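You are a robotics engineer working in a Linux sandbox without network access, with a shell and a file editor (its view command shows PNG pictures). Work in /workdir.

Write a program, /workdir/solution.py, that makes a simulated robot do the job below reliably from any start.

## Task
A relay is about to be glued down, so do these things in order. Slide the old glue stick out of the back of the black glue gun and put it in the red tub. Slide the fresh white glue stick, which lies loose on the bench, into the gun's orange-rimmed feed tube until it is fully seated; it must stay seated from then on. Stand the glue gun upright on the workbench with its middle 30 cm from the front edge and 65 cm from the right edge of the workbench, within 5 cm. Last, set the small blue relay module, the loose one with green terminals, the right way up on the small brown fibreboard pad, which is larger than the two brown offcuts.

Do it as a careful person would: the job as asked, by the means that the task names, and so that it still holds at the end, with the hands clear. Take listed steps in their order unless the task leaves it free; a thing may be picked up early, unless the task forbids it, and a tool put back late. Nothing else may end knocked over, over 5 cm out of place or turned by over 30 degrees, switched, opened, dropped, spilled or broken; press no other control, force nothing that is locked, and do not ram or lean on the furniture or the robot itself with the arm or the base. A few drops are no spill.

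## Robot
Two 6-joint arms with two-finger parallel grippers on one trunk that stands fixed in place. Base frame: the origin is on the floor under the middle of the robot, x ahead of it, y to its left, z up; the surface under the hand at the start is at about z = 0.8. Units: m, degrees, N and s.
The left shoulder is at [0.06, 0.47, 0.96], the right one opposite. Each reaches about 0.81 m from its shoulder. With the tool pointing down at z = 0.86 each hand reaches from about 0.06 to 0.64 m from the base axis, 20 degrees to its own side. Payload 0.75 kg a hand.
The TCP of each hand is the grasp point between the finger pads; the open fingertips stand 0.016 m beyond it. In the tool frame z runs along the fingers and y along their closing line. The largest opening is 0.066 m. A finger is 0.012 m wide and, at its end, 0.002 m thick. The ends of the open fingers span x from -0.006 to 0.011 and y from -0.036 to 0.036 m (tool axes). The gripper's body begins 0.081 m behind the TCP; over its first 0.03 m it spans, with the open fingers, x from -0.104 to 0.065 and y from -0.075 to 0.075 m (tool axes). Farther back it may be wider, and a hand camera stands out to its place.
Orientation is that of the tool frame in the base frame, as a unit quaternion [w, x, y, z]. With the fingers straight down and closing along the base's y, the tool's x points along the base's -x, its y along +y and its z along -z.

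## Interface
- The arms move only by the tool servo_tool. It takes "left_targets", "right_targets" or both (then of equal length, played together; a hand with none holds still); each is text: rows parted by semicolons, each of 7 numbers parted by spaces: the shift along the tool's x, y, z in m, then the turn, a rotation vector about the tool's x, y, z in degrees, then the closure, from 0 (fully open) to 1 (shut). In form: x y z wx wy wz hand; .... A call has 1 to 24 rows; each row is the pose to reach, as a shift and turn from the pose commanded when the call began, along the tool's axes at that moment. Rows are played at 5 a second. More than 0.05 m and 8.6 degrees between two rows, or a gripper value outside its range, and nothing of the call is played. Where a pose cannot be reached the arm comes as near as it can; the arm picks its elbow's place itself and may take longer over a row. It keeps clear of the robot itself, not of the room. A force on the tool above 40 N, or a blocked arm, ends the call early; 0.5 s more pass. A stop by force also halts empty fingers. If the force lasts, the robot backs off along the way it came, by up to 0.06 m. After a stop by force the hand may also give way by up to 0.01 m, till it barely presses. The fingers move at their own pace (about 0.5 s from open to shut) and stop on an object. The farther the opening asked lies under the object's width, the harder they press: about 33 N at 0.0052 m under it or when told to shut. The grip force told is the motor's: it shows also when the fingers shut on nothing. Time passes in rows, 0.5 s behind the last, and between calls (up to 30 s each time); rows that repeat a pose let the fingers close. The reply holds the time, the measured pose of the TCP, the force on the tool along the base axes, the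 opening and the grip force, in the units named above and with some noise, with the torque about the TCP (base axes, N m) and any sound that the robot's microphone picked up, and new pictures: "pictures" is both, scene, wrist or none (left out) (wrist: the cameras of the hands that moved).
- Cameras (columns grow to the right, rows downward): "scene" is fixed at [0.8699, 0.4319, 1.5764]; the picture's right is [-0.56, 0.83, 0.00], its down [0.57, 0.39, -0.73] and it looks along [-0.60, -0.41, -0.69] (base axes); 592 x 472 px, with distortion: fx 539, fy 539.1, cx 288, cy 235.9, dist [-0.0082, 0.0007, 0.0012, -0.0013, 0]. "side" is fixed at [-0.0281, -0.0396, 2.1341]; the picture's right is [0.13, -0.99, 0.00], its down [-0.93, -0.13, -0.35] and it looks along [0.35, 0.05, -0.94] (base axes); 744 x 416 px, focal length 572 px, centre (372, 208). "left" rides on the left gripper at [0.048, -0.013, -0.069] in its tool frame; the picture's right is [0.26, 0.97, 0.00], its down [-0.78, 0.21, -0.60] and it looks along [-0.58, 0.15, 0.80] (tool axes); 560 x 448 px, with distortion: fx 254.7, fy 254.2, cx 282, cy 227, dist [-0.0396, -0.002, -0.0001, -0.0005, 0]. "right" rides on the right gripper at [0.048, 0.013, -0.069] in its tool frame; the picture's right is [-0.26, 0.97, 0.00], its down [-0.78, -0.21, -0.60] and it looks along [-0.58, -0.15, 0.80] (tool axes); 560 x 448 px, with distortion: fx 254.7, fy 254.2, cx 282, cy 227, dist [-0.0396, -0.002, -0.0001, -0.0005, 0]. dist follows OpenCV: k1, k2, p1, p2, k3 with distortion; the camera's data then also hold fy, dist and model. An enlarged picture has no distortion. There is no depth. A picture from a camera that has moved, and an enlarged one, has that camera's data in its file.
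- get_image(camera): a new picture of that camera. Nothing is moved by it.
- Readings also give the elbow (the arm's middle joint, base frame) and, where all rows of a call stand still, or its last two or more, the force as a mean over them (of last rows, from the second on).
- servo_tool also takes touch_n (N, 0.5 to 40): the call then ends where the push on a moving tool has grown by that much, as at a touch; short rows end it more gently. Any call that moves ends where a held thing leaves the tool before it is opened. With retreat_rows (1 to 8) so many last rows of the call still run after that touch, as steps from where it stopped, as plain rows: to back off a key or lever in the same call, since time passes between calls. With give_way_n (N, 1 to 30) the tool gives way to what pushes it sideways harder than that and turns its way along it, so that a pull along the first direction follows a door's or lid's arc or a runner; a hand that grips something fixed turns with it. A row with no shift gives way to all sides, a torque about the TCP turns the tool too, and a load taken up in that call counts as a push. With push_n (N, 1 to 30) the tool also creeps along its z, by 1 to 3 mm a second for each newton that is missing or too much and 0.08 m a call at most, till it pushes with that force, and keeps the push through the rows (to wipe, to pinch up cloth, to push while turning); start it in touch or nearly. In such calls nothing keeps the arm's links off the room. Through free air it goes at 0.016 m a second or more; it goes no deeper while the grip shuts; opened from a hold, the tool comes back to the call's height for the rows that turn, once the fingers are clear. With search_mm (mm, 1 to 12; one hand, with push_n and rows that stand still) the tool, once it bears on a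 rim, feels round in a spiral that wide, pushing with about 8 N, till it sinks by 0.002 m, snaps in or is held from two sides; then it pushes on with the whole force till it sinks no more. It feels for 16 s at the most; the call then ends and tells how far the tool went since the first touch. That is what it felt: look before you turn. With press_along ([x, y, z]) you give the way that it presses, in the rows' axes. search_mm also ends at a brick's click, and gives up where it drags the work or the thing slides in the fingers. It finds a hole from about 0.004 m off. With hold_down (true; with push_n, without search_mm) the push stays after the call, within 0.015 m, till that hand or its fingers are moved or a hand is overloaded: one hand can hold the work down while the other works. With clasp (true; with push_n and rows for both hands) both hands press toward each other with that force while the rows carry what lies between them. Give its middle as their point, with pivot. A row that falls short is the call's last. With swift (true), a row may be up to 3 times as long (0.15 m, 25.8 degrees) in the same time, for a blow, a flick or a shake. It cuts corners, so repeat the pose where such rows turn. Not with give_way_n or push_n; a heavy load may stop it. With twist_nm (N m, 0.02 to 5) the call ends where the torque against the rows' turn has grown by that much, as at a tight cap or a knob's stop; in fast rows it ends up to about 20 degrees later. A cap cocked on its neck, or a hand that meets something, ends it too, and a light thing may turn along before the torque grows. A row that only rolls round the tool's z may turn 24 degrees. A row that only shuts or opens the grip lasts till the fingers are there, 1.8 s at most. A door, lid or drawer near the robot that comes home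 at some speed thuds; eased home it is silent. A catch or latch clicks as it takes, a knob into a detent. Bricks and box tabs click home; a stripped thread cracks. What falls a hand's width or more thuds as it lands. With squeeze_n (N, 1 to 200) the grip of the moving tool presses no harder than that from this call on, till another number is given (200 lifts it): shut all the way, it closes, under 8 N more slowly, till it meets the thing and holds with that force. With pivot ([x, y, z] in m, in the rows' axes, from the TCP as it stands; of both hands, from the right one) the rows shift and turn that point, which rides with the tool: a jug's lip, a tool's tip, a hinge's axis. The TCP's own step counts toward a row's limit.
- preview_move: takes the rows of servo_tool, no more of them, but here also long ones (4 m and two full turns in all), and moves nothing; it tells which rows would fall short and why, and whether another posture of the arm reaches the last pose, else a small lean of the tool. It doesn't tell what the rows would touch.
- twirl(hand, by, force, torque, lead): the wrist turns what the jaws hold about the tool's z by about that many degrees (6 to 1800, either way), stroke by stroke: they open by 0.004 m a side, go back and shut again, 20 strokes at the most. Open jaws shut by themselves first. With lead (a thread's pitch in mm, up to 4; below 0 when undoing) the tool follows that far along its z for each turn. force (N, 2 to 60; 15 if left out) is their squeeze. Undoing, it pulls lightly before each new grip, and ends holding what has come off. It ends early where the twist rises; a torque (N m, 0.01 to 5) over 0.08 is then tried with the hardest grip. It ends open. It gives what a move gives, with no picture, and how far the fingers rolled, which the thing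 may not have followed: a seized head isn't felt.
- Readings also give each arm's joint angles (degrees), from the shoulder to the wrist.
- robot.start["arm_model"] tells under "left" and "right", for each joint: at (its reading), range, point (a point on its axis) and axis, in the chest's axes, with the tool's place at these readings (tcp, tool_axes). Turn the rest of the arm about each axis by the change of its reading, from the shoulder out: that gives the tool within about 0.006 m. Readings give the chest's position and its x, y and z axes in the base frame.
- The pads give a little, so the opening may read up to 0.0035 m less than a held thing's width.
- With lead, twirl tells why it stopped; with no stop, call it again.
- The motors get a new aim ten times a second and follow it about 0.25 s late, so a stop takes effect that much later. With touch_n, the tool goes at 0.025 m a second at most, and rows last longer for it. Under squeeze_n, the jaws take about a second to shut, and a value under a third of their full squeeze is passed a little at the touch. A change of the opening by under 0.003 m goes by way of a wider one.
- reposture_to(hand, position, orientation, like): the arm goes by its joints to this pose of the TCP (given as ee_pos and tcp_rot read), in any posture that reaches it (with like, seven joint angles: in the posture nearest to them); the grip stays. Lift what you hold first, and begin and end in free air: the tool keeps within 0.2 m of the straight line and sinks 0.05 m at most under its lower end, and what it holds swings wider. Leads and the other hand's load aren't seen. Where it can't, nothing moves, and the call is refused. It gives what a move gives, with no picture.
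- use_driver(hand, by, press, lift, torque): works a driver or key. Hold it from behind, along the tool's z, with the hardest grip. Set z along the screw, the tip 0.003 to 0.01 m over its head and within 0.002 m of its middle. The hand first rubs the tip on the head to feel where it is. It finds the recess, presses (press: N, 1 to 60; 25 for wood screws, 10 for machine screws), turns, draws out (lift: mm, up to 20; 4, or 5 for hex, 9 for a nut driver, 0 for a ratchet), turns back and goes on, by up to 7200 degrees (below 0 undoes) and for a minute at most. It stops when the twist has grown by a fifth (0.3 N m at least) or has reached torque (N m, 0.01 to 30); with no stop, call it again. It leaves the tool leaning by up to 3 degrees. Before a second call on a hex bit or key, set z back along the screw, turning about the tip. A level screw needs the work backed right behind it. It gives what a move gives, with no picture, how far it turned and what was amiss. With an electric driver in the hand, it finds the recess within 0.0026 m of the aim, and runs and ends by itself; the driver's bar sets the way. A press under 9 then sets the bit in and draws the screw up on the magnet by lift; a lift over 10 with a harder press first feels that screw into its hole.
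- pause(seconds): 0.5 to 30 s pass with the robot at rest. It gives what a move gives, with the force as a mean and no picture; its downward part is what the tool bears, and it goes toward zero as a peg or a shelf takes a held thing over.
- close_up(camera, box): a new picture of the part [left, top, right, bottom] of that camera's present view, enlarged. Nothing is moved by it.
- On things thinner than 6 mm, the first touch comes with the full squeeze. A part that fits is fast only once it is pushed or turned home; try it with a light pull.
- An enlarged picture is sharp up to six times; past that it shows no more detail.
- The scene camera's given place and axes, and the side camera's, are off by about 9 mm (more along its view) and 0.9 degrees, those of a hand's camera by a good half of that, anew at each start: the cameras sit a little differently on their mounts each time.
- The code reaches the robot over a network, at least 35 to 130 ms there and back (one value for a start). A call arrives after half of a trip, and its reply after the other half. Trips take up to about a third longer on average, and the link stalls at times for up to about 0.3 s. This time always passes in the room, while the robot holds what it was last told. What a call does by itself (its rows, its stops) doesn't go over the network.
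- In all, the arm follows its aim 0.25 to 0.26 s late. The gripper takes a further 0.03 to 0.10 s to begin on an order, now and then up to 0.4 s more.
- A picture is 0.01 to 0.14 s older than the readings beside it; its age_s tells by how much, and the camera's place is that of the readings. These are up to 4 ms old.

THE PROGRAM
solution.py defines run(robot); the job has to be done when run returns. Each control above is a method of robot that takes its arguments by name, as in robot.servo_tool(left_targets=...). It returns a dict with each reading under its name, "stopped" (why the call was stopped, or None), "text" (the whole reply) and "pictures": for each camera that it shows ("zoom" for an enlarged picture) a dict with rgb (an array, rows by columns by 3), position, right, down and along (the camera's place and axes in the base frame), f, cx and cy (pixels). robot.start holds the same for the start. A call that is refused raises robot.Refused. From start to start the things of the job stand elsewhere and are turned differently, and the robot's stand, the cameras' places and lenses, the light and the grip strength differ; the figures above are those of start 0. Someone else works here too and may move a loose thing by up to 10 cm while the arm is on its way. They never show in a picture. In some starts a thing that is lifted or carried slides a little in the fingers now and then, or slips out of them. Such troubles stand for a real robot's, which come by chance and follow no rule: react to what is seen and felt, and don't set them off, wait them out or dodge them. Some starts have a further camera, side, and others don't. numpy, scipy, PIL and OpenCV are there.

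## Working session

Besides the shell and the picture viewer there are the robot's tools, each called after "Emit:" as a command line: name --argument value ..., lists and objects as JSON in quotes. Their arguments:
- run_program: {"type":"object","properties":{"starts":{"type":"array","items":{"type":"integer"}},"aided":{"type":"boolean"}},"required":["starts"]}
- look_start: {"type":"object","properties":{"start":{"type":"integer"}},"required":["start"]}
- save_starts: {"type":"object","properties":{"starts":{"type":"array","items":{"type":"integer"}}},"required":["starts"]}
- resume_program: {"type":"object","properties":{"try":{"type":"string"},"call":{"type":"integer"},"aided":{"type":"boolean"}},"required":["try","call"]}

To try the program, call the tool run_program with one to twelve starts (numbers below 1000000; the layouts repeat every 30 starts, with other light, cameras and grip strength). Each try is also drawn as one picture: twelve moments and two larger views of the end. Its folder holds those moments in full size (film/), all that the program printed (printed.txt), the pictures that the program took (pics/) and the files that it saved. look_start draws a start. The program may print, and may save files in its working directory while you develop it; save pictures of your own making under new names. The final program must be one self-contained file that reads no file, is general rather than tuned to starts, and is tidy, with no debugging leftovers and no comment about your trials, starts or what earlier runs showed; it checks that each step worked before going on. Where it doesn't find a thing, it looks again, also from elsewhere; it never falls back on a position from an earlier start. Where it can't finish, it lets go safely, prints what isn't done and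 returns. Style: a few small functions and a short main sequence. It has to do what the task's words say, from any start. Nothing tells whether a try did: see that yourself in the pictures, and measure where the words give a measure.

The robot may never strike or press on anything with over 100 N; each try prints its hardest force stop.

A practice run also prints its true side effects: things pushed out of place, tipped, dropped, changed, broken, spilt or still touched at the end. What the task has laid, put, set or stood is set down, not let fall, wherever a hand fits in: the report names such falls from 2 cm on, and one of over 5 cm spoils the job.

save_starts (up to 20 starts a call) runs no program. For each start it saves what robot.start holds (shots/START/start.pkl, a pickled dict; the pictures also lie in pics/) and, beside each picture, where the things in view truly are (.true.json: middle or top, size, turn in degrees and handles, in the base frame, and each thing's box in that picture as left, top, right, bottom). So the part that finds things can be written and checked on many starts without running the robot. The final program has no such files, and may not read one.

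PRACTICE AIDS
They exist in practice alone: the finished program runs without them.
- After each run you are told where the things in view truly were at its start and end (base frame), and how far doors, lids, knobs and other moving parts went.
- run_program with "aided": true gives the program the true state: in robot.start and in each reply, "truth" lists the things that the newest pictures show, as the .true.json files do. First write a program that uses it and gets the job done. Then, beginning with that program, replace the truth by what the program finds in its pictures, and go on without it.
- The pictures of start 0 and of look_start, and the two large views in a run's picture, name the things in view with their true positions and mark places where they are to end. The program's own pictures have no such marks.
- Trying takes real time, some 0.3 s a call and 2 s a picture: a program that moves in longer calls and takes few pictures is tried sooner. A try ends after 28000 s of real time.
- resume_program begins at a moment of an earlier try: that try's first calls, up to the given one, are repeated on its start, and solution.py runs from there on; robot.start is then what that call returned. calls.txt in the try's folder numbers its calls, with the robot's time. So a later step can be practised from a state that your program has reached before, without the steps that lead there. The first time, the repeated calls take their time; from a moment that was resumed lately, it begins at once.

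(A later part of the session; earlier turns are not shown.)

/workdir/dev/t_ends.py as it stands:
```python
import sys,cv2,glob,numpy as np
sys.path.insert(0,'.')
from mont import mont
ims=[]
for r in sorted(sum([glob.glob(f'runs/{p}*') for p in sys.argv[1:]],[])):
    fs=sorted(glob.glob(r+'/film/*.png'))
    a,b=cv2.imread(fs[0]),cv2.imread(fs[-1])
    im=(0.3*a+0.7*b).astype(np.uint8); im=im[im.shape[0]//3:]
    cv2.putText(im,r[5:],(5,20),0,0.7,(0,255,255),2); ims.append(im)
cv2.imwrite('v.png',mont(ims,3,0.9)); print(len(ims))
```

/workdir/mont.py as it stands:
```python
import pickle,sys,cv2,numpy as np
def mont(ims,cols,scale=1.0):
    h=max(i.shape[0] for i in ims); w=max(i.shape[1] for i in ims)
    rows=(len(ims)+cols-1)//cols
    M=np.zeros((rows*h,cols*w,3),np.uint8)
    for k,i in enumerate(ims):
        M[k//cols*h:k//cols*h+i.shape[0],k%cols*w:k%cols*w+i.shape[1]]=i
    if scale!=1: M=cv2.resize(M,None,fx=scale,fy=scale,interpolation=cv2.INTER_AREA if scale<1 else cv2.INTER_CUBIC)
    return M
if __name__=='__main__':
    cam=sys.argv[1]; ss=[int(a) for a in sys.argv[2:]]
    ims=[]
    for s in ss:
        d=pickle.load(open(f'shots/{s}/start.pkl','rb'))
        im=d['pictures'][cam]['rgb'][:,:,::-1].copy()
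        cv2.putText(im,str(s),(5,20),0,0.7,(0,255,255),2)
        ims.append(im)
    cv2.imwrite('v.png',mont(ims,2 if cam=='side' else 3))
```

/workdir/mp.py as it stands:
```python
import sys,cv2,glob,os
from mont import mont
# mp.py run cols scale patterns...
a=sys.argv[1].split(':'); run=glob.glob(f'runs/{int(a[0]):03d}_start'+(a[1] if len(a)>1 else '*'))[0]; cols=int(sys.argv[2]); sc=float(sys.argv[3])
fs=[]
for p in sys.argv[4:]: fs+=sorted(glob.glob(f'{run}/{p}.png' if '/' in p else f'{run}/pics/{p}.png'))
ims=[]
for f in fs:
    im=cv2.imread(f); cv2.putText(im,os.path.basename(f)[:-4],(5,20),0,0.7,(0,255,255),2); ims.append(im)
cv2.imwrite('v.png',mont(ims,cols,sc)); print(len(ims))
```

Emit:
run_program --starts '[107,108,109,110,111,112,113,114,115,116,118]'

```text
start 107: the program ran to its end; ended at 678 s after 406 calls; force stops 0; side effects: none; picture: runs/023_start107/film.png
truly, at the start (base frame, m): hot glue stick middle [0.621, 0.046, 0.904], turned 113.0 degrees; spent cell tub middle [0.38, -0.307, 0.82], turned -98.0 degrees; hot glue stick middle [0.426, 0.017, 0.804], turned -88.0 degrees; glue gun feed tube top [0.608, 0.075, 0.866], turned -96.0 degrees; glue gun middle [0.619, 0.051, 0.86], turned 113.0 degrees; workbench middle [0.67, 0.16, 0.4], turned -90.0 degrees; relay module middle [0.424, -0.145, 0.808], turned -129.0 degrees; fibreboard mounting pad middle [0.442, 0.214, 0.803], turned -91.0 degrees; fan test button middle [0.538, 0.198, 0.825], slid to -0.0 (shut 0.0, open 0.002); speed dial middle [0.538, 0.255, 0.829], turned to 0.0 degrees (shut 0.0, open 240.0); red motor wire middle [0.607, 0.193, 0.838]; charge switch middle [0.538, 0.305, 0.824], turned to -12.0 degrees (shut -12.0, open 12.0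); glue gun trigger middle [0.618, 0.052, 0.839], turned to -0.0 degrees (shut 0.0, open 16.0); test button middle [0.566, -0.289, 0.823], slid to -0.0 (shut 0.0, open 0.002); battery board middle [0.59, 0.235, 0.822], turned -90.0 degrees; cell tester middle [0.58, -0.26, 0.815], turned -90.0 degrees
truly, at the end (base frame, m): hot glue stick middle [0.378, -0.307, 0.806], turned -66.0 degrees; spent cell tub middle [0.38, -0.307, 0.82], turned -98.0 degrees; hot glue stick middle [0.516, -0.082, 0.903], turned -4.0 degrees; glue gun feed tube top [0.485, -0.08, 0.864], turned -33.0 degrees; glue gun middle [0.511, -0.082, 0.858], turned 176.0 degrees; workbench middle [0.67, 0.16, 0.4], turned -90.0 degrees; relay module middle [0.444, 0.212, 0.814], turned -61.0 degrees; fibreboard mounting pad middle [0.442, 0.214, 0.803], turned -91.0 degrees; cap middle [0.365, -0.55, 0.929], turned -90.0 degrees; bottle of rinse water middle [0.365, -0.55, 0.868], turned -90.0 degrees; flux cleaning toothbrush middle [0.275, -0.6, 0.808], turned -82.0 degrees; lab beaker middle [0.38, -0.655, 0.847], turned -90.0 degrees; fibreboard offcut middle [0.53, 0.5, 0.801], turned -20.0 degrees; load switch middle [0.538, 0.35, 0.824], turned to -12.0 degrees (shut -12.0, open 12.0); charge switch middle [0.538, 0.305, 0.824], turned to -12.0 degrees (shut -12.0, open 12.0); speed dial middle [0.538, 0.255, 0.829], turned to 0.0 degrees (shut 0.0, open 240.0)
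truly, parts that move: fan test button slides from 0 (shut) to 2 (open) mm: -0 at the start, -0 to -0 on the way, -0 at the end; speed dial turns from 0 (shut) to 240 (open) degrees: 0 at the start, 0 to 0 on the way, 0 at the end; charge switch turns from -12 (shut) to 12 (open) degrees: -12 at the start, -12 to -12 on the way, -12 at the end; glue gun trigger turns from 0 (shut) to 16 (open) degrees: -0 at the start, -0 to -0 on the way, -0 at the end; test button slides from 0 (shut) to 2 (open) mm: -0 at the start, -0 to -0 on the way, -0 at the end; load switch turns from -12 (shut) to 12 (open) degrees: -12 at the start, -12 to -12 on the way, -12 at the end; front holder bay spring slides from -2 (shut) to 1 (open) mm: -0.1 at the start, -0.1 to -0.1 on the way, -0.1 at the end; back holder bay spring slides from -2 (shut) to 1 (open) mm: -0.1 at the start, -0.1 to -0.1 on the way, -0.1 at the end

start 108: the program ran to its end; ended at 633 s after 371 calls; force stops 0; side effects: none; picture: runs/023_start108/film.png
truly, at the start (base frame, m): hot glue stick middle [0.671, 0.096, 0.904], turned 113.0 degrees; spent cell tub middle [0.34, -0.211, 0.82], turned 95.0 degrees; hot glue stick middle [0.44, -0.042, 0.804], turned 76.0 degrees; glue gun feed tube top [0.658, 0.125, 0.866], turned -96.0 degrees; glue gun middle [0.669, 0.101, 0.86], turned 113.0 degrees; workbench middle [0.72, 0.21, 0.4], turned -90.0 degrees; relay module middle [0.374, 0.012, 0.808], turned -74.0 degrees; fibreboard mounting pad middle [0.415, 0.168, 0.803], turned 18.0 degrees; fan test button middle [0.588, 0.248, 0.825], slid to -0.0 (shut 0.0, open 0.002); test button middle [0.616, -0.239, 0.823], slid to -0.0 (shut 0.0, open 0.002); cell tester middle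 [0.629, -0.21, 0.815], turned -90.0 degrees; speed dial middle [0.588, 0.305, 0.829], turned to 0.0 degrees (shut 0.0, open 240.0)
truly, at the end (base frame, m): hot glue stick middle [0.335, -0.215, 0.806], turned -54.0 degrees; spent cell tub middle [0.34, -0.211, 0.82], turned 95.0 degrees; hot glue stick middle [0.562, -0.035, 0.903], turned 179.0 degrees; glue gun feed tube top [0.53, -0.035, 0.864], turned -30.0 degrees; glue gun middle [0.557, -0.035, 0.858], turned 179.0 degrees; workbench middle [0.72, 0.21, 0.4], turned -90.0 degrees; relay module middle [0.416, 0.166, 0.814], turned -71.0 degrees; fibreboard mounting pad middle [0.415, 0.168, 0.803], turned 19.0 degrees; cap middle [0.415, -0.5, 0.929], turned -90.0 degrees; bottle of rinse water middle [0.415, -0.5, 0.868], turned -90.0 degrees; flux cleaning toothbrush middle [0.325, -0.55, 0.808], turned -82.0 degrees; lab beaker middle [0.43, -0.605, 0.847], turned -90.0 degrees; charge switch middle [0.588, 0.355, 0.824], turned to -12.0 degrees (shut -12.0, open 12.0)
truly, parts that move: fan test button slides from 0 (shut) to 2 (open) mm: -0 at the start, -0 to -0 on the way, -0 at the end; test button slides from 0 (shut) to 2 (open) mm: -0 at the start, -0 to -0 on the way, -0 at the end; speed dial turns from 0 (shut) to 240 (open) degrees: 0 at the start, 0 to 0 on the way, 0 at the end; load switch turns from -12 (shut) to 12 (open) degrees: -12 at the start, -12 to -12 on the way, -12 at the end; charge switch turns from -12 (shut) to 12 (open) degrees: -12 at the start, -12 to -12 on the way, -12 at the end; glue gun trigger turns from 0 (shut) to 16 (open) degrees: -0 at the start, -0 to -0 on the way, -0 at the end; tester bay spring slides from -2 (shut) to 1 (open) mm: -1.6 at the start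, -1.6 to -1.6 on the way, -1.6 at the end; back holder bay spring slides from -2 (shut) to 1 (open) mm: -0.1 at the start, -0.1 to -0.1 on the way, -0.1 at the end
While trying to bring the glue gun within reach of both hands: the fresh stick is no longer where it was

start 109: the program ran to its end; ended at 676 s after 387 calls; force stops 0; side effects: none; picture: runs/023_start109/film.png
truly, at the start (base frame, m): hot glue stick middle [0.621, 0.096, 0.904], turned 113.0 degrees; spent cell tub middle [0.442, -0.2, 0.82], turned -134.0 degrees; hot glue stick middle [0.33, 0.016, 0.804], turned -19.0 degrees; glue gun feed tube top [0.608, 0.125, 0.866], turned -96.0 degrees; glue gun middle [0.619, 0.101, 0.86], turned 113.0 degrees; workbench middle [0.67, 0.21, 0.4], turned -90.0 degrees; relay module middle [0.333, -0.104, 0.808], turned 26.0 degrees; fibreboard mounting pad middle [0.367, 0.218, 0.803], turned -45.0 degrees; fan test button middle [0.538, 0.248, 0.825], slid to -0.0 (shut 0.0, open 0.002); speed dial middle [0.538, 0.305, 0.829], turned to 0.0 degrees (shut 0.0, open 240.0); test button middle [0.566, -0.239, 0.823], slid to -0.0 (shut 0.0, open 0.002); cell tester middle [0.58, -0.21, 0.815], turned -90.0 degrees; red motor wire middle [0.607, 0.243, 0.838]; charge switch middle [0.538, 0.355, 0.824], turned to -12.0 degrees (shut -12.0, open 12.0); glue gun trigger middle [0.618, 0.102, 0.839], turned to -0.0 degrees (shut 0.0, open 16.0); battery board middle [0.59, 0.285, 0.822], turned -90.0 degrees
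truly, at the end (base frame, m): hot glue stick middle [0.44, -0.204, 0.806], turned -102.0 degrees; spent cell tub middle [0.442, -0.2, 0.82], turned -134.0 degrees; hot glue stick middle [0.516, -0.026, 0.903], turned -174.0 degrees; glue gun feed tube top [0.485, -0.03, 0.864], turned -23.0 degrees; glue gun middle [0.512, -0.027, 0.858], turned -174.0 degrees; workbench middle [0.67, 0.21, 0.4], turned -90.0 degrees; relay module middle [0.367, 0.219, 0.814], turned 149.0 degrees; fibreboard mounting pad middle [0.367, 0.218, 0.803], turned -45.0 degrees; cap middle [0.365, -0.5, 0.929], turned -90.0 degrees; bottle of rinse water middle [0.365, -0.5, 0.868], turned -90.0 degrees; flux cleaning toothbrush middle [0.275, -0.55, 0.808], turned -82.0 degrees; lab beaker middle [0.38, -0.605, 0.847], turned -90.0 degrees; load switch middle [0.538, 0.4, 0.824], turned to -12.0 degrees (shut -12.0, open 12.0); charge switch middle [0.538, 0.355, 0.824], turned to -12.0 degrees (shut -12.0, open 12.0); fibreboard offcut middle [0.53, 0.55, 0.801], turned -20.0 degrees; speed dial middle [0.538, 0.305, 0.829], turned to 0.0 degrees (shut 0.0, open 240.0)
truly, parts that move: fan test button slides from 0 (shut) to 2 (open) mm: -0 at the start, -0 to -0 on the way, -0 at the end; speed dial turns from 0 (shut) to 240 (open) degrees: 0 at the start, 0 to 0 on the way, 0 at the end; test button slides from 0 (shut) to 2 (open) mm: -0 at the start, -0 to -0 on the way, -0 at the end; charge switch turns from -12 (shut) to 12 (open) degrees: -12 at the start, -12 to -12 on the way, -12 at the end; glue gun trigger turns from 0 (shut) to 16 (open) degrees: -0 at the start, -0 to -0 on the way, -0 at the end; load switch turns from -12 (shut) to 12 (open) degrees: -12 at the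 start, -12 to -12 on the way, -12 at the end; back holder bay spring slides from -2 (shut) to 1 (open) mm: -0.1 at the start, -0.1 to -0.1 on the way, -0.1 at the end; tester bay spring slides from -2 (shut) to 1 (open) mm: -1.6 at the start, -1.6 to -1.6 on the way, -1.6 at the end

start 110: the program ran to its end; ended at 616 s after 359 calls; force stops 0; side effects: none; picture: runs/023_start110/film.png
truly, at the start (base frame, m): hot glue stick middle [0.621, 0.096, 0.904], turned 113.0 degrees; spent cell tub middle [0.426, -0.331, 0.82], turned -69.0 degrees; hot glue stick middle [0.516, 0.002, 0.804], turned -88.0 degrees; glue gun feed tube top [0.608, 0.125, 0.866], turned -96.0 degrees; glue gun middle [0.619, 0.101, 0.86], turned 113.0 degrees; workbench middle [0.67, 0.21, 0.4], turned -90.0 degrees; relay module middle [0.245, -0.038, 0.808], turned 45.0 degrees; fibreboard mounting pad middle [0.346, 0.22, 0.803], turned 56.0 degrees; test button middle [0.566, -0.239, 0.823], slid to -0.0 (shut 0.0, open 0.002); cell tester middle [0.58, -0.21, 0.815], turned -90.0 degrees; cap middle [0.365, -0.5, 0.929], turned -90.0 degrees; fan test button middle [0.538, 0.248, 0.825], slid to -0.0 (shut 0.0, open 0.002); bottle of rinse water middle [0.365, -0.5, 0.868], turned -90.0 degrees; speed dial middle [0.538, 0.305, 0.829], turned to 0.0 degrees (shut 0.0, open 240.0); glue gun trigger middle [0.618, 0.102, 0.839], turned to -0.0 degrees (shut 0.0, open 16.0); red motor wire middle [0.607, 0.243, 0.838]
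truly, at the end (base frame, m): hot glue stick middle [0.429, -0.331, 0.806], turned -36.0 degrees; spent cell tub middle [0.43, -0.332, 0.82], turned -68.0 degrees; hot glue stick middle [0.515, -0.032, 0.903], turned -3.0 degrees; glue gun feed tube top [0.484, -0.031, 0.864], turned -31.0 degrees; glue gun middle [0.51, -0.032, 0.858], turned 178.0 degrees; workbench middle [0.67, 0.21, 0.4], turned -90.0 degrees; relay module middle [0.345, 0.223, 0.814], turned 130.0 degrees; fibreboard mounting pad middle [0.346, 0.22, 0.803], turned 56.0 degrees; cap middle [0.365, -0.5, 0.929], turned -90.0 degrees; bottle of rinse water middle [0.365, -0.5, 0.868], turned -90.0 degrees; flux cleaning toothbrush middle [0.275, -0.55, 0.808], turned -82.0 degrees; lab beaker middle [0.38, -0.605, 0.847], turned -90.0 degrees; load switch middle [0.538, 0.4, 0.824], turned to -12.0 degrees (shut -12.0, open 12.0); charge switch middle [0.538, 0.355, 0.824], turned to -12.0 degrees (shut -12.0, open 12.0); fibreboard offcut middle [0.53, 0.55, 0.801], turned -20.0 degrees; speed dial middle [0.538, 0.305, 0.829], turned to 0.0 degrees (shut 0.0, open 240.0)
truly, parts that move: test button slides from 0 (shut) to 2 (open) mm: -0 at the start, -0 to -0 on the way, -0 at the end; fan test button slides from 0 (shut) to 2 (open) mm: -0 at the start, -0 to -0 on the way, -0 at the end; speed dial turns from 0 (shut) to 240 (open) degrees: 0 at the start, 0 to 0 on the way, 0 at the end; glue gun trigger turns from 0 (shut) to 16 (open) degrees: -0 at the start, -0 to -0 on the way, -0 at the end; load switch turns from -12 (shut) to 12 (open) degrees: -12 at the start, -12 to -12 on the way, -12 at the end; charge switch turns from -12 (shut) to 12 (open) degrees: -12 at the start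, -12 to -12 on the way, -12 at the end; back holder bay spring slides from -2 (shut) to 1 (open) mm: -0.1 at the start, -0.1 to -0.1 on the way, -0.1 at the end; tester bay spring slides from -2 (shut) to 1 (open) mm: -1.6 at the start, -1.6 to -1.6 on the way, -1.6 at the end

start 111: the program ran to its end; ended at 605 s after 353 calls; force stops 0; side effects: none; picture: runs/023_start111/film.png
truly, at the start (base frame, m): hot glue stick middle [0.671, 0.096, 0.904], turned 113.0 degrees; spent cell tub middle [0.36, -0.158, 0.82], turned -31.0 degrees; hot glue stick middle [0.562, 0.033, 0.804], turned -147.0 degrees; glue gun feed tube top [0.658, 0.125, 0.866], turned -96.0 degrees; glue gun middle [0.669, 0.101, 0.86], turned 113.0 degrees; workbench middle [0.72, 0.21, 0.4], turned -90.0 degrees; relay module middle [0.33, 0.05, 0.808], turned 28.0 degrees; fibreboard mounting pad middle [0.465, 0.194, 0.803], turned -22.0 degrees; test button middle [0.616, -0.239, 0.823], slid to -0.0 (shut 0.0, open 0.002); cell tester middle [0.63, -0.21, 0.815], turned -90.0 degrees; cap middle [0.415, -0.5, 0.929], turned -90.0 degrees; fan test button middle [0.588, 0.248, 0.825], slid to -0.0 (shut 0.0, open 0.002); speed dial middle [0.588, 0.305, 0.829], turned to 0.0 degrees (shut 0.0, open 240.0); bottle of rinse water middle [0.415, -0.5, 0.868], turned -90.0 degrees; charge switch middle [0.588, 0.355, 0.824], turned to -12.0 degrees (shut -12.0, open 12.0)
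truly, at the end (base frame, m): hot glue stick middle [0.358, -0.159, 0.806], turned -63.0 degrees; spent cell tub middle [0.36, -0.158, 0.82], turned -31.0 degrees; hot glue stick middle [0.565, -0.03, 0.903], turned 3.0 degrees; glue gun feed tube top [0.534, -0.031, 0.864], turned -26.0 degrees; glue gun middle [0.56, -0.03, 0.858], turned -177.0 degrees; workbench middle [0.72, 0.21, 0.4], turned -90.0 degrees; relay module middle [0.465, 0.194, 0.814], turned 53.0 degrees; fibreboard mounting pad middle [0.465, 0.194, 0.803], turned -22.0 degrees; cap middle [0.415, -0.5, 0.929], turned -90.0 degrees; bottle of rinse water middle [0.415, -0.5, 0.868], turned -90.0 degrees; flux cleaning toothbrush middle [0.325, -0.55, 0.808], turned -82.0 degrees; lab beaker middle [0.43, -0.605, 0.847], turned -90.0 degrees; load switch middle [0.588, 0.4, 0.824], turned to -12.0 degrees (shut -12.0, open 12.0); charge switch middle [0.588, 0.355, 0.824], turned to -12.0 degrees (shut -12.0, open 12.0)
truly, parts that move: test button slides from 0 (shut) to 2 (open) mm: -0 at the start, -0 to -0 on the way, -0 at the end; fan test button slides from 0 (shut) to 2 (open) mm: -0 at the start, -0 to -0 on the way, -0 at the end; speed dial turns from 0 (shut) to 240 (open) degrees: 0 at the start, 0 to 0 on the way, 0 at the end; charge switch turns from -12 (shut) to 12 (open) degrees: -12 at the start, -12 to -12 on the way, -12 at the end; load switch turns from -12 (shut) to 12 (open) degrees: -12 at the start, -12 to -12 on the way, -12 at the end; glue gun trigger turns from 0 (shut) to 16 (open) degrees: -0 at the start, -0 to -0 on the way, -0 at the end; tester bay spring slides from -2 (shut) to 1 (open) mm: -1.6 at the start, -1.6 to -1.6 on the way, -1.6 at the end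; centre holder bay spring slides from -2 (shut) to 1 (open) mm: -0.1 at the start, -0.1 to -0.1 on the way, -0.1 at the end

start 112: the program ran to its end; ended at 659 s after 387 calls; force stops 0; side effects: none; picture: runs/023_start112/film.png
truly, at the start (base frame, m): hot glue stick middle [0.621, 0.096, 0.904], turned 113.0 degrees; spent cell tub middle [0.438, -0.278, 0.82], turned -85.0 degrees; hot glue stick middle [0.426, -0.094, 0.804], turned 76.0 degrees; glue gun feed tube top [0.608, 0.125, 0.866], turned -96.0 degrees; glue gun middle [0.619, 0.101, 0.86], turned 113.0 degrees; workbench middle [0.67, 0.21, 0.4], turned -90.0 degrees; relay module middle [0.305, -0.133, 0.808], turned 155.0 degrees; fibreboard mounting pad middle [0.391, 0.204, 0.803], turned -101.0 degrees; fan test button middle [0.538, 0.248, 0.825], slid to -0.0 (shut 0.0, open 0.002); test button middle [0.566, -0.239, 0.823], slid to -0.0 (shut 0.0, open 0.002); speed dial middle [0.538, 0.305, 0.829], turned to 0.0 degrees (shut 0.0, open 240.0); cell tester middle [0.58, -0.21, 0.815], turned -90.0 degrees; glue gun trigger middle [0.618, 0.102, 0.839], turned to -0.0 degrees (shut 0.0, open 16.0); red motor wire middle [0.607, 0.243, 0.838]; cap middle [0.365, -0.5, 0.929], turned -90.0 degrees; charge switch middle [0.538, 0.355, 0.824], turned to -12.0 degrees (shut -12.0, open 12.0)
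truly, at the end (base frame, m): hot glue stick middle [0.438, -0.278, 0.806], turned 127.0 degrees; spent cell tub middle [0.438, -0.278, 0.82], turned -85.0 degrees; hot glue stick middle [0.515, -0.029, 0.903], turned 178.0 degrees; glue gun feed tube top [0.484, -0.028, 0.864], turned -31.0 degrees; glue gun middle [0.51, -0.029, 0.858], turned 178.0 degrees; workbench middle [0.67, 0.21, 0.4], turned -90.0 degrees; relay module middle [0.391, 0.204, 0.814], turned 170.0 degrees; fibreboard mounting pad middle [0.391, 0.204, 0.803], turned -101.0 degrees; cap middle [0.365, -0.5, 0.929], turned -90.0 degrees; bottle of rinse water middle [0.365, -0.5, 0.868], turned -90.0 degrees; flux cleaning toothbrush middle [0.275, -0.55, 0.808], turned -82.0 degrees; lab beaker middle [0.38, -0.605, 0.847], turned -90.0 degrees; load switch middle [0.538, 0.4, 0.824], turned to -12.0 degrees (shut -12.0, open 12.0); charge switch middle [0.538, 0.355, 0.824], turned to -12.0 degrees (shut -12.0, open 12.0); fibreboard offcut middle [0.53, 0.55, 0.801], turned -20.0 degrees; speed dial middle [0.538, 0.305, 0.829], turned to 0.0 degrees (shut 0.0, open 240.0)
truly, parts that move: fan test button slides from 0 (shut) to 2 (open) mm: -0 at the start, -0 to -0 on the way, -0 at the end; test button slides from 0 (shut) to 2 (open) mm: -0 at the start, -0 to -0 on the way, -0 at the end; speed dial turns from 0 (shut) to 240 (open) degrees: 0 at the start, 0 to 0 on the way, 0 at the end; glue gun trigger turns from 0 (shut) to 16 (open) degrees: -0 at the start, -0 to -0 on the way, -0 at the end; charge switch turns from -12 (shut) to 12 (open) degrees: -12 at the start, -12 to -12 on the way, -12 at the end; load switch turns from -12 (shut) to 12 (open) degrees: -12 at the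 start, -12 to -12 on the way, -12 at the end; back holder bay spring slides from -2 (shut) to 1 (open) mm: -0.1 at the start, -0.1 to -0.1 on the way, -0.1 at the end; tester bay spring slides from -2 (shut) to 1 (open) mm: -1.6 at the start, -1.6 to -1.6 on the way, -1.6 at the end
While trying to set the relay the right way up on the pad: the relay is not in the fingers

start 113: the program ran to its end; ended at 542 s after 319 calls; force stops 0; side effects: none; picture: runs/023_start113/film.png
truly, at the start (base frame, m): hot glue stick middle [0.671, 0.146, 0.904], turned 113.0 degrees; spent cell tub middle [0.496, -0.228, 0.82], turned -159.0 degrees; hot glue stick middle [0.331, 0.088, 0.804], turned -62.0 degrees; glue gun feed tube top [0.658, 0.175, 0.866], turned -96.0 degrees; glue gun middle [0.669, 0.151, 0.86], turned 113.0 degrees; workbench middle [0.72, 0.26, 0.4], turned -90.0 degrees; relay module middle [0.343, -0.009, 0.808], turned 42.0 degrees; fibreboard mounting pad middle [0.453, 0.242, 0.803], turned 43.0 degrees; cap middle [0.415, -0.45, 0.929], turned -90.0 degrees; test button middle [0.616, -0.189, 0.823], slid to -0.0 (shut 0.0, open 0.002); fan test button middle [0.588, 0.298, 0.825], slid to -0.0 (shut 0.0, open 0.002); cell tester middle [0.629, -0.16, 0.815], turned -90.0 degrees
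truly, at the end (base frame, m): hot glue stick middle [0.485, -0.222, 0.806], turned -126.0 degrees; spent cell tub middle [0.496, -0.228, 0.82], turned -159.0 degrees; hot glue stick middle [0.564, 0.024, 0.903], turned -5.0 degrees; glue gun feed tube top [0.533, 0.027, 0.864], turned -34.0 degrees; glue gun middle [0.559, 0.025, 0.858], turned 174.0 degrees; workbench middle [0.72, 0.26, 0.4], turned -90.0 degrees; relay module middle [0.455, 0.244, 0.814], turned 134.0 degrees; fibreboard mounting pad middle [0.453, 0.242, 0.803], turned 43.0 degrees; cap middle [0.415, -0.45, 0.929], turned -90.0 degrees; bottle of rinse water middle [0.415, -0.45, 0.868], turned -90.0 degrees; flux cleaning toothbrush middle [0.325, -0.5, 0.808], turned -82.0 degrees; lab beaker middle [0.43, -0.555, 0.847], turned -90.0 degrees; load switch middle [0.588, 0.45, 0.824], turned to -12.0 degrees (shut -12.0, open 12.0); charge switch middle [0.588, 0.405, 0.824], turned to -12.0 degrees (shut -12.0, open 12.0); speed dial middle [0.588, 0.355, 0.829], turned to 0.0 degrees (shut 0.0, open 240.0)
truly, parts that move: test button slides from 0 (shut) to 2 (open) mm: -0 at the start, -0 to -0 on the way, -0 at the end; fan test button slides from 0 (shut) to 2 (open) mm: -0 at the start, -0 to -0 on the way, -0 at the end; load switch turns from -12 (shut) to 12 (open) degrees: -12 at the start, -12 to -12 on the way, -12 at the end; charge switch turns from -12 (shut) to 12 (open) degrees: -12 at the start, -12 to -12 on the way, -12 at the end; speed dial turns from 0 (shut) to 240 (open) degrees: 0 at the start, 0 to 0 on the way, 0 at the end; glue gun trigger turns from 0 (shut) to 16 (open) degrees: -0 at the start, -0 to -0 on the way, -0 at the end; tester bay spring slides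 from -2 (shut) to 1 (open) mm: -1.6 at the start, -1.6 to -1.6 on the way, -1.6 at the end; centre holder bay spring slides from -2 (shut) to 1 (open) mm: -0.1 at the start, -0.1 to -0.1 on the way, -0.1 at the end

start 114: the program ran to its end; ended at 589 s after 332 calls; force stops 0; side effects: none; picture: runs/023_start114/film.png
truly, at the start (base frame, m): hot glue stick middle [0.621, 0.146, 0.904], turned 113.0 degrees; spent cell tub middle [0.416, -0.23, 0.82], turned 56.0 degrees; hot glue stick middle [0.428, -0.005, 0.804], turned 1.0 degrees; glue gun feed tube top [0.608, 0.175, 0.866], turned -96.0 degrees; glue gun middle [0.619, 0.151, 0.86], turned 113.0 degrees; workbench middle [0.67, 0.26, 0.4], turned -90.0 degrees; relay module middle [0.337, -0.117, 0.808], turned -148.0 degrees; fibreboard mounting pad middle [0.386, 0.232, 0.803], turned -79.0 degrees; fan test button middle [0.538, 0.298, 0.825], slid to -0.0 (shut 0.0, open 0.002); speed dial middle [0.538, 0.355, 0.829], turned to 0.0 degrees (shut 0.0, open 240.0); red motor wire middle [0.608, 0.293, 0.838]; glue gun trigger middle [0.618, 0.152, 0.839], turned to -0.0 degrees (shut 0.0, open 16.0); charge switch middle [0.538, 0.405, 0.824], turned to -12.0 degrees (shut -12.0, open 12.0); battery board middle [0.59, 0.335, 0.822], turned -90.0 degrees; black battery wire middle [0.626, 0.297, 0.831]; lithium cell with the torn sleeve middle [0.626, 0.226, 0.814], turned 92.0 degrees
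truly, at the end (base frame, m): hot glue stick middle [0.413, -0.233, 0.806], turned -91.0 degrees; spent cell tub middle [0.416, -0.23, 0.82], turned 56.0 degrees; hot glue stick middle [0.514, 0.024, 0.903], turned 178.0 degrees; glue gun feed tube top [0.483, 0.025, 0.864], turned -30.0 degrees; glue gun middle [0.51, 0.024, 0.858], turned 179.0 degrees; workbench middle [0.67, 0.26, 0.4], turned -90.0 degrees; relay module middle [0.387, 0.233, 0.814], turned -34.0 degrees; fibreboard mounting pad middle [0.386, 0.232, 0.803], turned -79.0 degrees; cap middle [0.365, -0.45, 0.929], turned -90.0 degrees; bottle of rinse water middle [0.365, -0.45, 0.868], turned -90.0 degrees; lab beaker middle [0.38, -0.555, 0.847], turned -90.0 degrees; flux cleaning toothbrush middle [0.275, -0.5, 0.808], turned -82.0 degrees; load switch middle [0.538, 0.45, 0.824], turned to -12.0 degrees (shut -12.0, open 12.0); charge switch middle [0.538, 0.405, 0.824], turned to -12.0 degrees (shut -12.0, open 12.0); speed dial middle [0.538, 0.355, 0.829], turned to 0.0 degrees (shut 0.0, open 240.0); fan test button middle [0.538, 0.298, 0.825], slid to -0.0 (shut 0.0, open 0.002)
truly, parts that move: fan test button slides from 0 (shut) to 2 (open) mm: -0 at the start, -0 to -0 on the way, -0 at the end; speed dial turns from 0 (shut) to 240 (open) degrees: 0 at the start, 0 to 0 on the way, 0 at the end; glue gun trigger turns from 0 (shut) to 16 (open) degrees: -0 at the start, -0 to -0 on the way, -0 at the end; charge switch turns from -12 (shut) to 12 (open) degrees: -12 at the start, -12 to -12 on the way, -12 at the end; test button slides from 0 (shut) to 2 (open) mm: -0 at the start, -0 to -0 on the way, -0 at the end; load switch turns from -12 (shut) to 12 (open) degrees: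 -12 at the start, -12 to -12 on the way, -12 at the end; tester bay spring slides from -2 (shut) to 1 (open) mm: -1.6 at the start, -1.6 to -1.6 on the way, -1.6 at the end; centre holder bay spring slides from -2 (shut) to 1 (open) mm: -0.1 at the start, -0.1 to -0.1 on the way, -0.1 at the end

start 115: the program ran to its end; ended at 556 s after 330 calls; force stops 0; side effects: none; picture: runs/023_start115/film.png
truly, at the start (base frame, m): hot glue stick middle [0.621, 0.096, 0.904], turned 113.0 degrees; spent cell tub middle [0.37, -0.244, 0.82], turned -166.0 degrees; hot glue stick middle [0.414, -0.029, 0.804], turned -166.0 degrees; glue gun feed tube top [0.608, 0.125, 0.866], turned -96.0 degrees; glue gun middle [0.619, 0.101, 0.86], turned 113.0 degrees; workbench middle [0.67, 0.21, 0.4], turned -90.0 degrees; relay module middle [0.343, 0.085, 0.808], turned 9.0 degrees; fibreboard mounting pad middle [0.418, 0.268, 0.803], turned -121.0 degrees; fan test button middle [0.538, 0.248, 0.825], slid to -0.0 (shut 0.0, open 0.002); test button middle [0.566, -0.239, 0.823], slid to -0.0 (shut 0.0, open 0.002); speed dial middle [0.538, 0.305, 0.829], turned to 0.0 degrees (shut 0.0, open 240.0); cell tester middle [0.58, -0.21, 0.815], turned -90.0 degrees; glue gun trigger middle [0.618, 0.102, 0.839], turned to -0.0 degrees (shut 0.0, open 16.0); red motor wire middle [0.607, 0.243, 0.838]; charge switch middle [0.538, 0.355, 0.824], turned to -12.0 degrees (shut -12.0, open 12.0); battery board middle [0.59, 0.285, 0.822], turned -90.0 degrees
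truly, at the end (base frame, m): hot glue stick middle [0.371, -0.241, 0.806], turned -19.0 degrees; spent cell tub middle [0.37, -0.244, 0.82], turned -166.0 degrees; hot glue stick middle [0.517, -0.033, 0.903], turned 0.0 degrees; glue gun feed tube top [0.486, -0.033, 0.864], turned -29.0 degrees; glue gun middle [0.512, -0.033, 0.858], turned 180.0 degrees; workbench middle [0.67, 0.21, 0.4], turned -90.0 degrees; relay module middle [0.417, 0.269, 0.814], turned -62.0 degrees; fibreboard mounting pad middle [0.418, 0.268, 0.803], turned -121.0 degrees; cap middle [0.365, -0.5, 0.929], turned -90.0 degrees; bottle of rinse water middle [0.365, -0.5, 0.868], turned -90.0 degrees; flux cleaning toothbrush middle [0.275, -0.55, 0.808], turned -82.0 degrees; lab beaker middle [0.38, -0.605, 0.847], turned -90.0 degrees; load switch middle [0.538, 0.4, 0.824], turned to -12.0 degrees (shut -12.0, open 12.0); charge switch middle [0.538, 0.355, 0.824], turned to -12.0 degrees (shut -12.0, open 12.0); fibreboard offcut middle [0.53, 0.55, 0.801], turned -20.0 degrees; speed dial middle [0.538, 0.305, 0.829], turned to 0.0 degrees (shut 0.0, open 240.0)
truly, parts that move: fan test button slides from 0 (shut) to 2 (open) mm: -0 at the start, -0 to -0 on the way, -0 at the end; test button slides from 0 (shut) to 2 (open) mm: -0 at the start, -0 to -0 on the way, -0 at the end; speed dial turns from 0 (shut) to 240 (open) degrees: 0 at the start, 0 to 0 on the way, 0 at the end; glue gun trigger turns from 0 (shut) to 16 (open) degrees: -0 at the start, -0 to -0 on the way, -0 at the end; charge switch turns from -12 (shut) to 12 (open) degrees: -12 at the start, -12 to -12 on the way, -12 at the end; load switch turns from -12 (shut) to 12 (open) degrees: -12 at the start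, -12 to -12 on the way, -12 at the end; back holder bay spring slides from -2 (shut) to 1 (open) mm: -0.1 at the start, -0.1 to -0.1 on the way, -0.1 at the end; tester bay spring slides from -2 (shut) to 1 (open) mm: -1.6 at the start, -1.6 to -1.6 on the way, -1.6 at the end

start 116: the program ran to its end; ended at 612 s after 357 calls; force stops 0; side effects: none; picture: runs/023_start116/film.png
truly, at the start (base frame, m): hot glue stick middle [0.621, 0.096, 0.904], turned 113.0 degrees; spent cell tub middle [0.278, -0.162, 0.82], turned 40.0 degrees; hot glue stick middle [0.508, 0.015, 0.804], turned 135.0 degrees; glue gun feed tube top [0.608, 0.125, 0.866], turned -96.0 degrees; glue gun middle [0.619, 0.101, 0.86], turned 113.0 degrees; workbench middle [0.67, 0.21, 0.4], turned -90.0 degrees; relay module middle [0.337, -0.035, 0.808], turned 160.0 degrees; fibreboard mounting pad middle [0.416, 0.222, 0.803], turned 91.0 degrees; fan test button middle [0.538, 0.248, 0.825], slid to -0.0 (shut 0.0, open 0.002); test button middle [0.566, -0.239, 0.823], slid to -0.0 (shut 0.0, open 0.002); speed dial middle [0.538, 0.305, 0.829], turned to 0.0 degrees (shut 0.0, open 240.0); cell tester middle [0.58, -0.21, 0.815], turned -90.0 degrees; glue gun trigger middle [0.618, 0.102, 0.839], turned to -0.0 degrees (shut 0.0, open 16.0); red motor wire middle [0.607, 0.243, 0.838]; charge switch middle [0.538, 0.355, 0.824], turned to -12.0 degrees (shut -12.0, open 12.0); battery board middle [0.59, 0.285, 0.822], turned -90.0 degrees
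truly, at the end (base frame, m): hot glue stick middle [0.279, -0.163, 0.806], turned 8.0 degrees; spent cell tub middle [0.278, -0.162, 0.82], turned 40.0 degrees; hot glue stick middle [0.516, -0.024, 0.903], turned 0.0 degrees; glue gun feed tube top [0.485, -0.024, 0.864], turned -30.0 degrees; glue gun middle [0.511, -0.024, 0.858], turned 179.0 degrees; workbench middle [0.67, 0.21, 0.4], turned -90.0 degrees; relay module middle [0.418, 0.221, 0.814], turned 151.0 degrees; fibreboard mounting pad middle [0.417, 0.221, 0.803], turned 91.0 degrees; cap middle [0.365, -0.5, 0.929], turned -90.0 degrees; bottle of rinse water middle [0.365, -0.5, 0.868], turned -90.0 degrees; flux cleaning toothbrush middle [0.275, -0.55, 0.808], turned -82.0 degrees; lab beaker middle [0.38, -0.605, 0.847], turned -90.0 degrees; load switch middle [0.538, 0.4, 0.824], turned to -12.0 degrees (shut -12.0, open 12.0); charge switch middle [0.538, 0.355, 0.824], turned to -12.0 degrees (shut -12.0, open 12.0); fibreboard offcut middle [0.53, 0.55, 0.801], turned -20.0 degrees; speed dial middle [0.538, 0.305, 0.829], turned to 0.0 degrees (shut 0.0, open 240.0)
truly, parts that move: fan test button slides from 0 (shut) to 2 (open) mm: -0 at the start, -0 to -0 on the way, -0 at the end; test button slides from 0 (shut) to 2 (open) mm: -0 at the start, -0 to -0 on the way, -0 at the end; speed dial turns from 0 (shut) to 240 (open) degrees: 0 at the start, 0 to 0 on the way, 0 at the end; glue gun trigger turns from 0 (shut) to 16 (open) degrees: -0 at the start, -0 to -0 on the way, -0 at the end; charge switch turns from -12 (shut) to 12 (open) degrees: -12 at the start, -12 to -12 on the way, -12 at the end; load switch turns from -12 (shut) to 12 (open) degrees: -12 at the start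, -12 to -12 on the way, -12 at the end; back holder bay spring slides from -2 (shut) to 1 (open) mm: -0.1 at the start, -0.1 to -0.1 on the way, -0.1 at the end; tester bay spring slides from -2 (shut) to 1 (open) mm: -1.6 at the start, -1.6 to -1.6 on the way, -1.6 at the end

start 118: the program ran to its end; ended at 664 s after 397 calls; force stops 0; side effects: none; picture: runs/023_start118/film.png
truly, at the start (base frame, m): hot glue stick middle [0.621, 0.146, 0.904], turned 113.0 degrees; spent cell tub middle [0.368, -0.117, 0.82], turned -42.0 degrees; hot glue stick middle [0.485, 0.079, 0.804], turned -168.0 degrees; glue gun feed tube top [0.608, 0.175, 0.866], turned -96.0 degrees; glue gun middle [0.619, 0.151, 0.86], turned 113.0 degrees; workbench middle [0.67, 0.26, 0.4], turned -90.0 degrees; relay module middle [0.29, 0.044, 0.808], turned 115.0 degrees; fibreboard mounting pad middle [0.39, 0.312, 0.803], turned 0.0 degrees; fan test button middle [0.538, 0.298, 0.825], slid to -0.0 (shut 0.0, open 0.002); speed dial middle [0.538, 0.355, 0.829], turned to 0.0 degrees (shut 0.0, open 240.0); charge switch middle [0.538, 0.405, 0.824], turned to -12.0 degrees (shut -12.0, open 12.0); red motor wire middle [0.608, 0.293, 0.838]; test button middle [0.566, -0.189, 0.823], slid to -0.0 (shut 0.0, open 0.002); cell tester middle [0.579, -0.16, 0.815], turned -90.0 degrees; battery board middle [0.59, 0.335, 0.822], turned -90.0 degrees; load switch middle [0.538, 0.45, 0.824], turned to -12.0 degrees (shut -12.0, open 12.0)
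truly, at the end (base frame, m): hot glue stick middle [0.367, -0.117, 0.806], turned -74.0 degrees; spent cell tub middle [0.368, -0.117, 0.82], turned -42.0 degrees; hot glue stick middle [0.508, 0.021, 0.903], turned 174.0 degrees; glue gun feed tube top [0.477, 0.024, 0.864], turned -35.0 degrees; glue gun middle [0.503, 0.022, 0.858], turned 174.0 degrees; workbench middle [0.67, 0.26, 0.4], turned -90.0 degrees; relay module middle [0.392, 0.312, 0.814], turned 121.0 degrees; fibreboard mounting pad middle [0.391, 0.312, 0.803], turned 0.0 degrees; cap middle [0.365, -0.45, 0.929], turned -90.0 degrees; bottle of rinse water middle [0.365, -0.45, 0.868], turned -90.0 degrees; lab beaker middle [0.38, -0.555, 0.847], turned -90.0 degrees; flux cleaning toothbrush middle [0.275, -0.5, 0.808], turned -82.0 degrees; load switch middle [0.538, 0.45, 0.824], turned to -12.0 degrees (shut -12.0, open 12.0); charge switch middle [0.538, 0.405, 0.824], turned to -12.0 degrees (shut -12.0, open 12.0); speed dial middle [0.538, 0.355, 0.829], turned to 0.0 degrees (shut 0.0, open 240.0); fan test button middle [0.538, 0.298, 0.825], slid to -0.0 (shut 0.0, open 0.002)
truly, parts that move: fan test button slides from 0 (shut) to 2 (open) mm: -0 at the start, -0 to -0 on the way, -0 at the end; speed dial turns from 0 (shut) to 240 (open) degrees: 0 at the start, 0 to 0 on the way, 0 at the end; charge switch turns from -12 (shut) to 12 (open) degrees: -12 at the start, -12 to -12 on the way, -12 at the end; test button slides from 0 (shut) to 2 (open) mm: -0 at the start, -0 to -0 on the way, -0 at the end; load switch turns from -12 (shut) to 12 (open) degrees: -12 at the start, -12 to -12 on the way, -12 at the end; tester bay spring slides from -2 (shut) to 1 (open) mm: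 -1.6 at the start, -1.6 to -1.6 on the way, -1.6 at the end; glue gun trigger turns from 0 (shut) to 16 (open) degrees: -0 at the start, -0 to -0 on the way, -0 at the end; centre holder bay spring slides from -2 (shut) to 1 (open) mm: -0.1 at the start, -0.1 to -0.1 on the way, -0.1 at the end
```

```bash
cd /workdir && cp solution.py final_v1.py && python dev/t_ends.py 023 && cp v.png v1.png; grep -n -i 'left the\|leaves\|stopped\|slip\|thud\|sound' runs/023_*/calls.txt | cut -c1-300 | head; tail -n 110 runs/023_start112/calls.txt | cut -c1-110 | grep -v 'servo_tool' 
```

```text
11
279 484.5 s get_image
280 485.4 s reposture_to
282 487.4 s close_up
283 487.5 s get_image
285 490.6 s close_up
286 490.7 s get_image
289 499.5 s reposture_to
291 502.0 s get_image
293 505.3 s reposture_to
295 508.2 s get_image
297 512.1 s reposture_to
299 517.4 s get_image
313 540.2 s reposture_to
314 541.0 s reposture_to
315 541.8 s reposture_to
322 556.9 s reposture_to
323 557.8 s reposture_to
325 560.2 s get_image
327 563.5 s reposture_to
329 566.4 s get_image
331 570.2 s reposture_to
333 574.5 s get_image
363 627.6 s reposture_to
365 630.3 s get_image
366 631.2 s reposture_to
368 632.5 s get_image
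369 633.4 s reposture_to
371 634.9 s get_image
373 638.5 s reposture_to
375 641.8 s get_image
376 642.8 s reposture_to
378 646.0 s close_up
379 646.1 s get_image
381 650.1 s close_up
382 650.2 s get_image
383 651.5 s reposture_to
384 652.4 s reposture_to
385 653.2 s reposture_to
387 658.8 s reposture_to
```

View /workdir/v1.png

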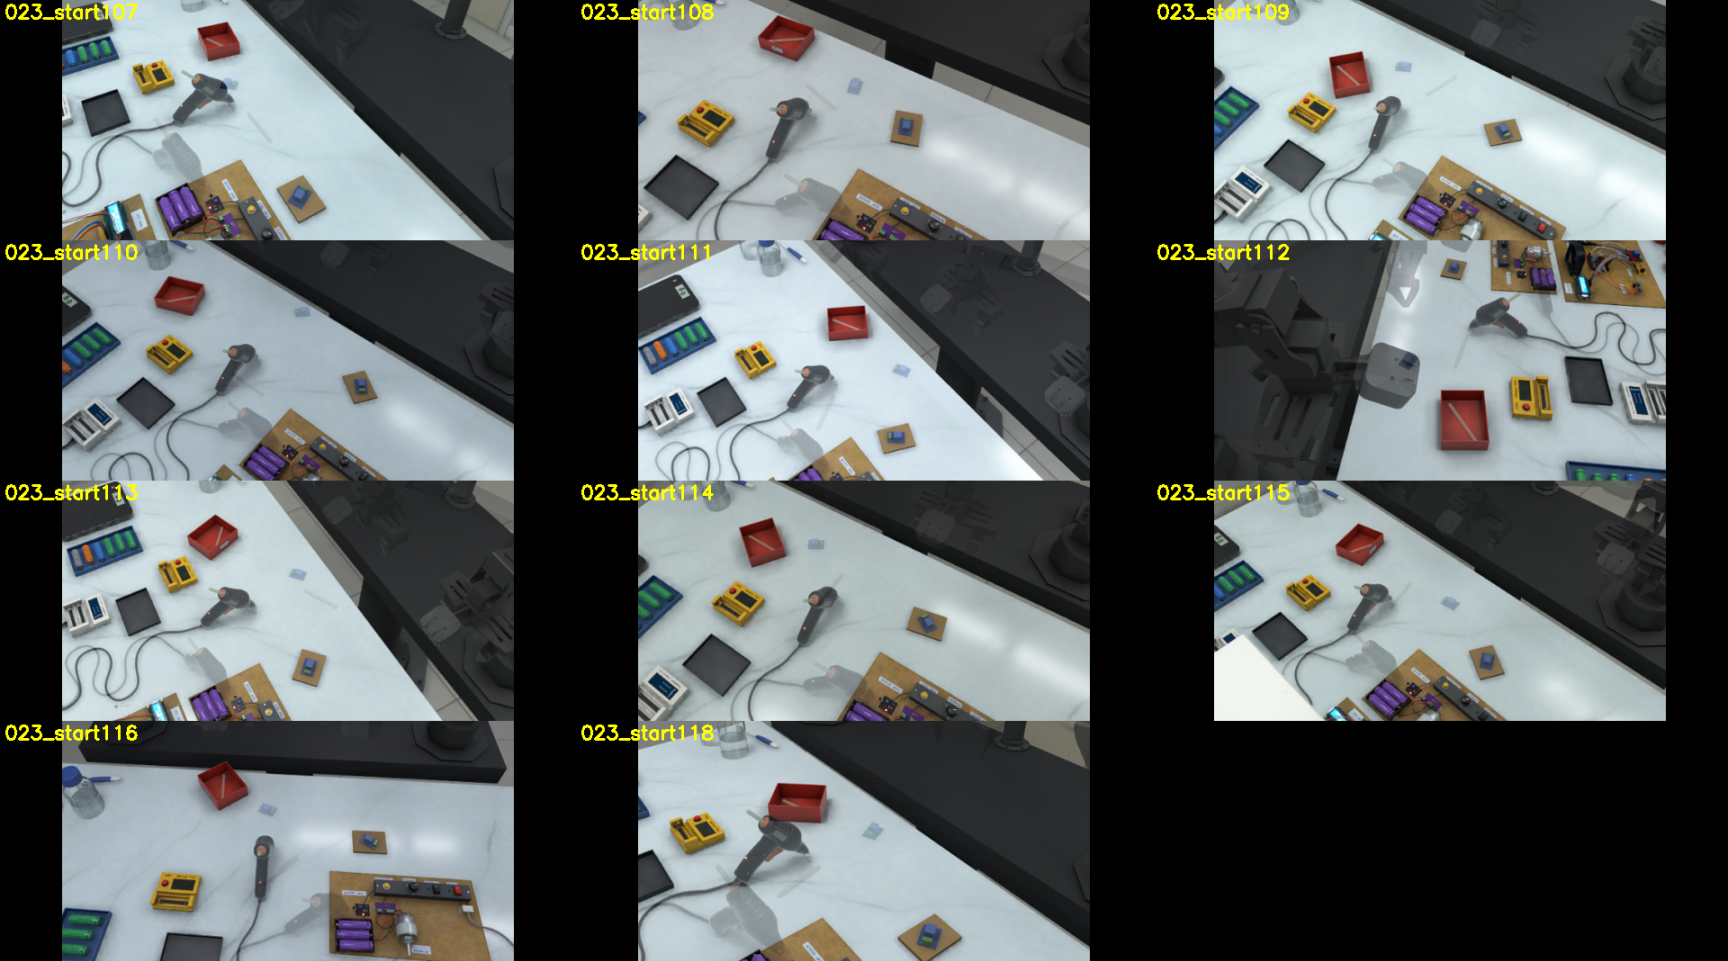

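```bash
cd /workdir && ls runs/023_start112/pics | grep png | tail -14 | tr '\n' ' '; sed -n 299,316p runs/023_start112/calls.txt | cut -c1-80; F=$(ls runs/023_start112/pics | grep png | tail -14 | head -6 | sed 's/.png//'); python mp.py 23:112 3 0.9 $F
```

```text
331_left.png 335_right.png 339_left.png 367_left.png 371_right.png 375_left.png 409_left.png 412_left.png 415_left.png 419_right.png 422_zoom.png 423_right.png 425_zoom.png 426_right.png 299 517.4 s get_image
300 519.0 s servo_tool
301 522.6 s servo_tool
302 524.0 s servo_tool
303 525.4 s servo_tool
304 526.8 s servo_tool
305 528.2 s servo_tool
306 529.6 s servo_tool
307 531.0 s servo_tool
308 532.4 s servo_tool
309 533.8 s servo_tool
310 535.2 s servo_tool
311 536.8 s servo_tool
312 539.4 s servo_tool
313 540.2 s reposture_to
314 541.0 s reposture_to
315 541.8 s reposture_to
316 543.2 s servo_tool
6
```

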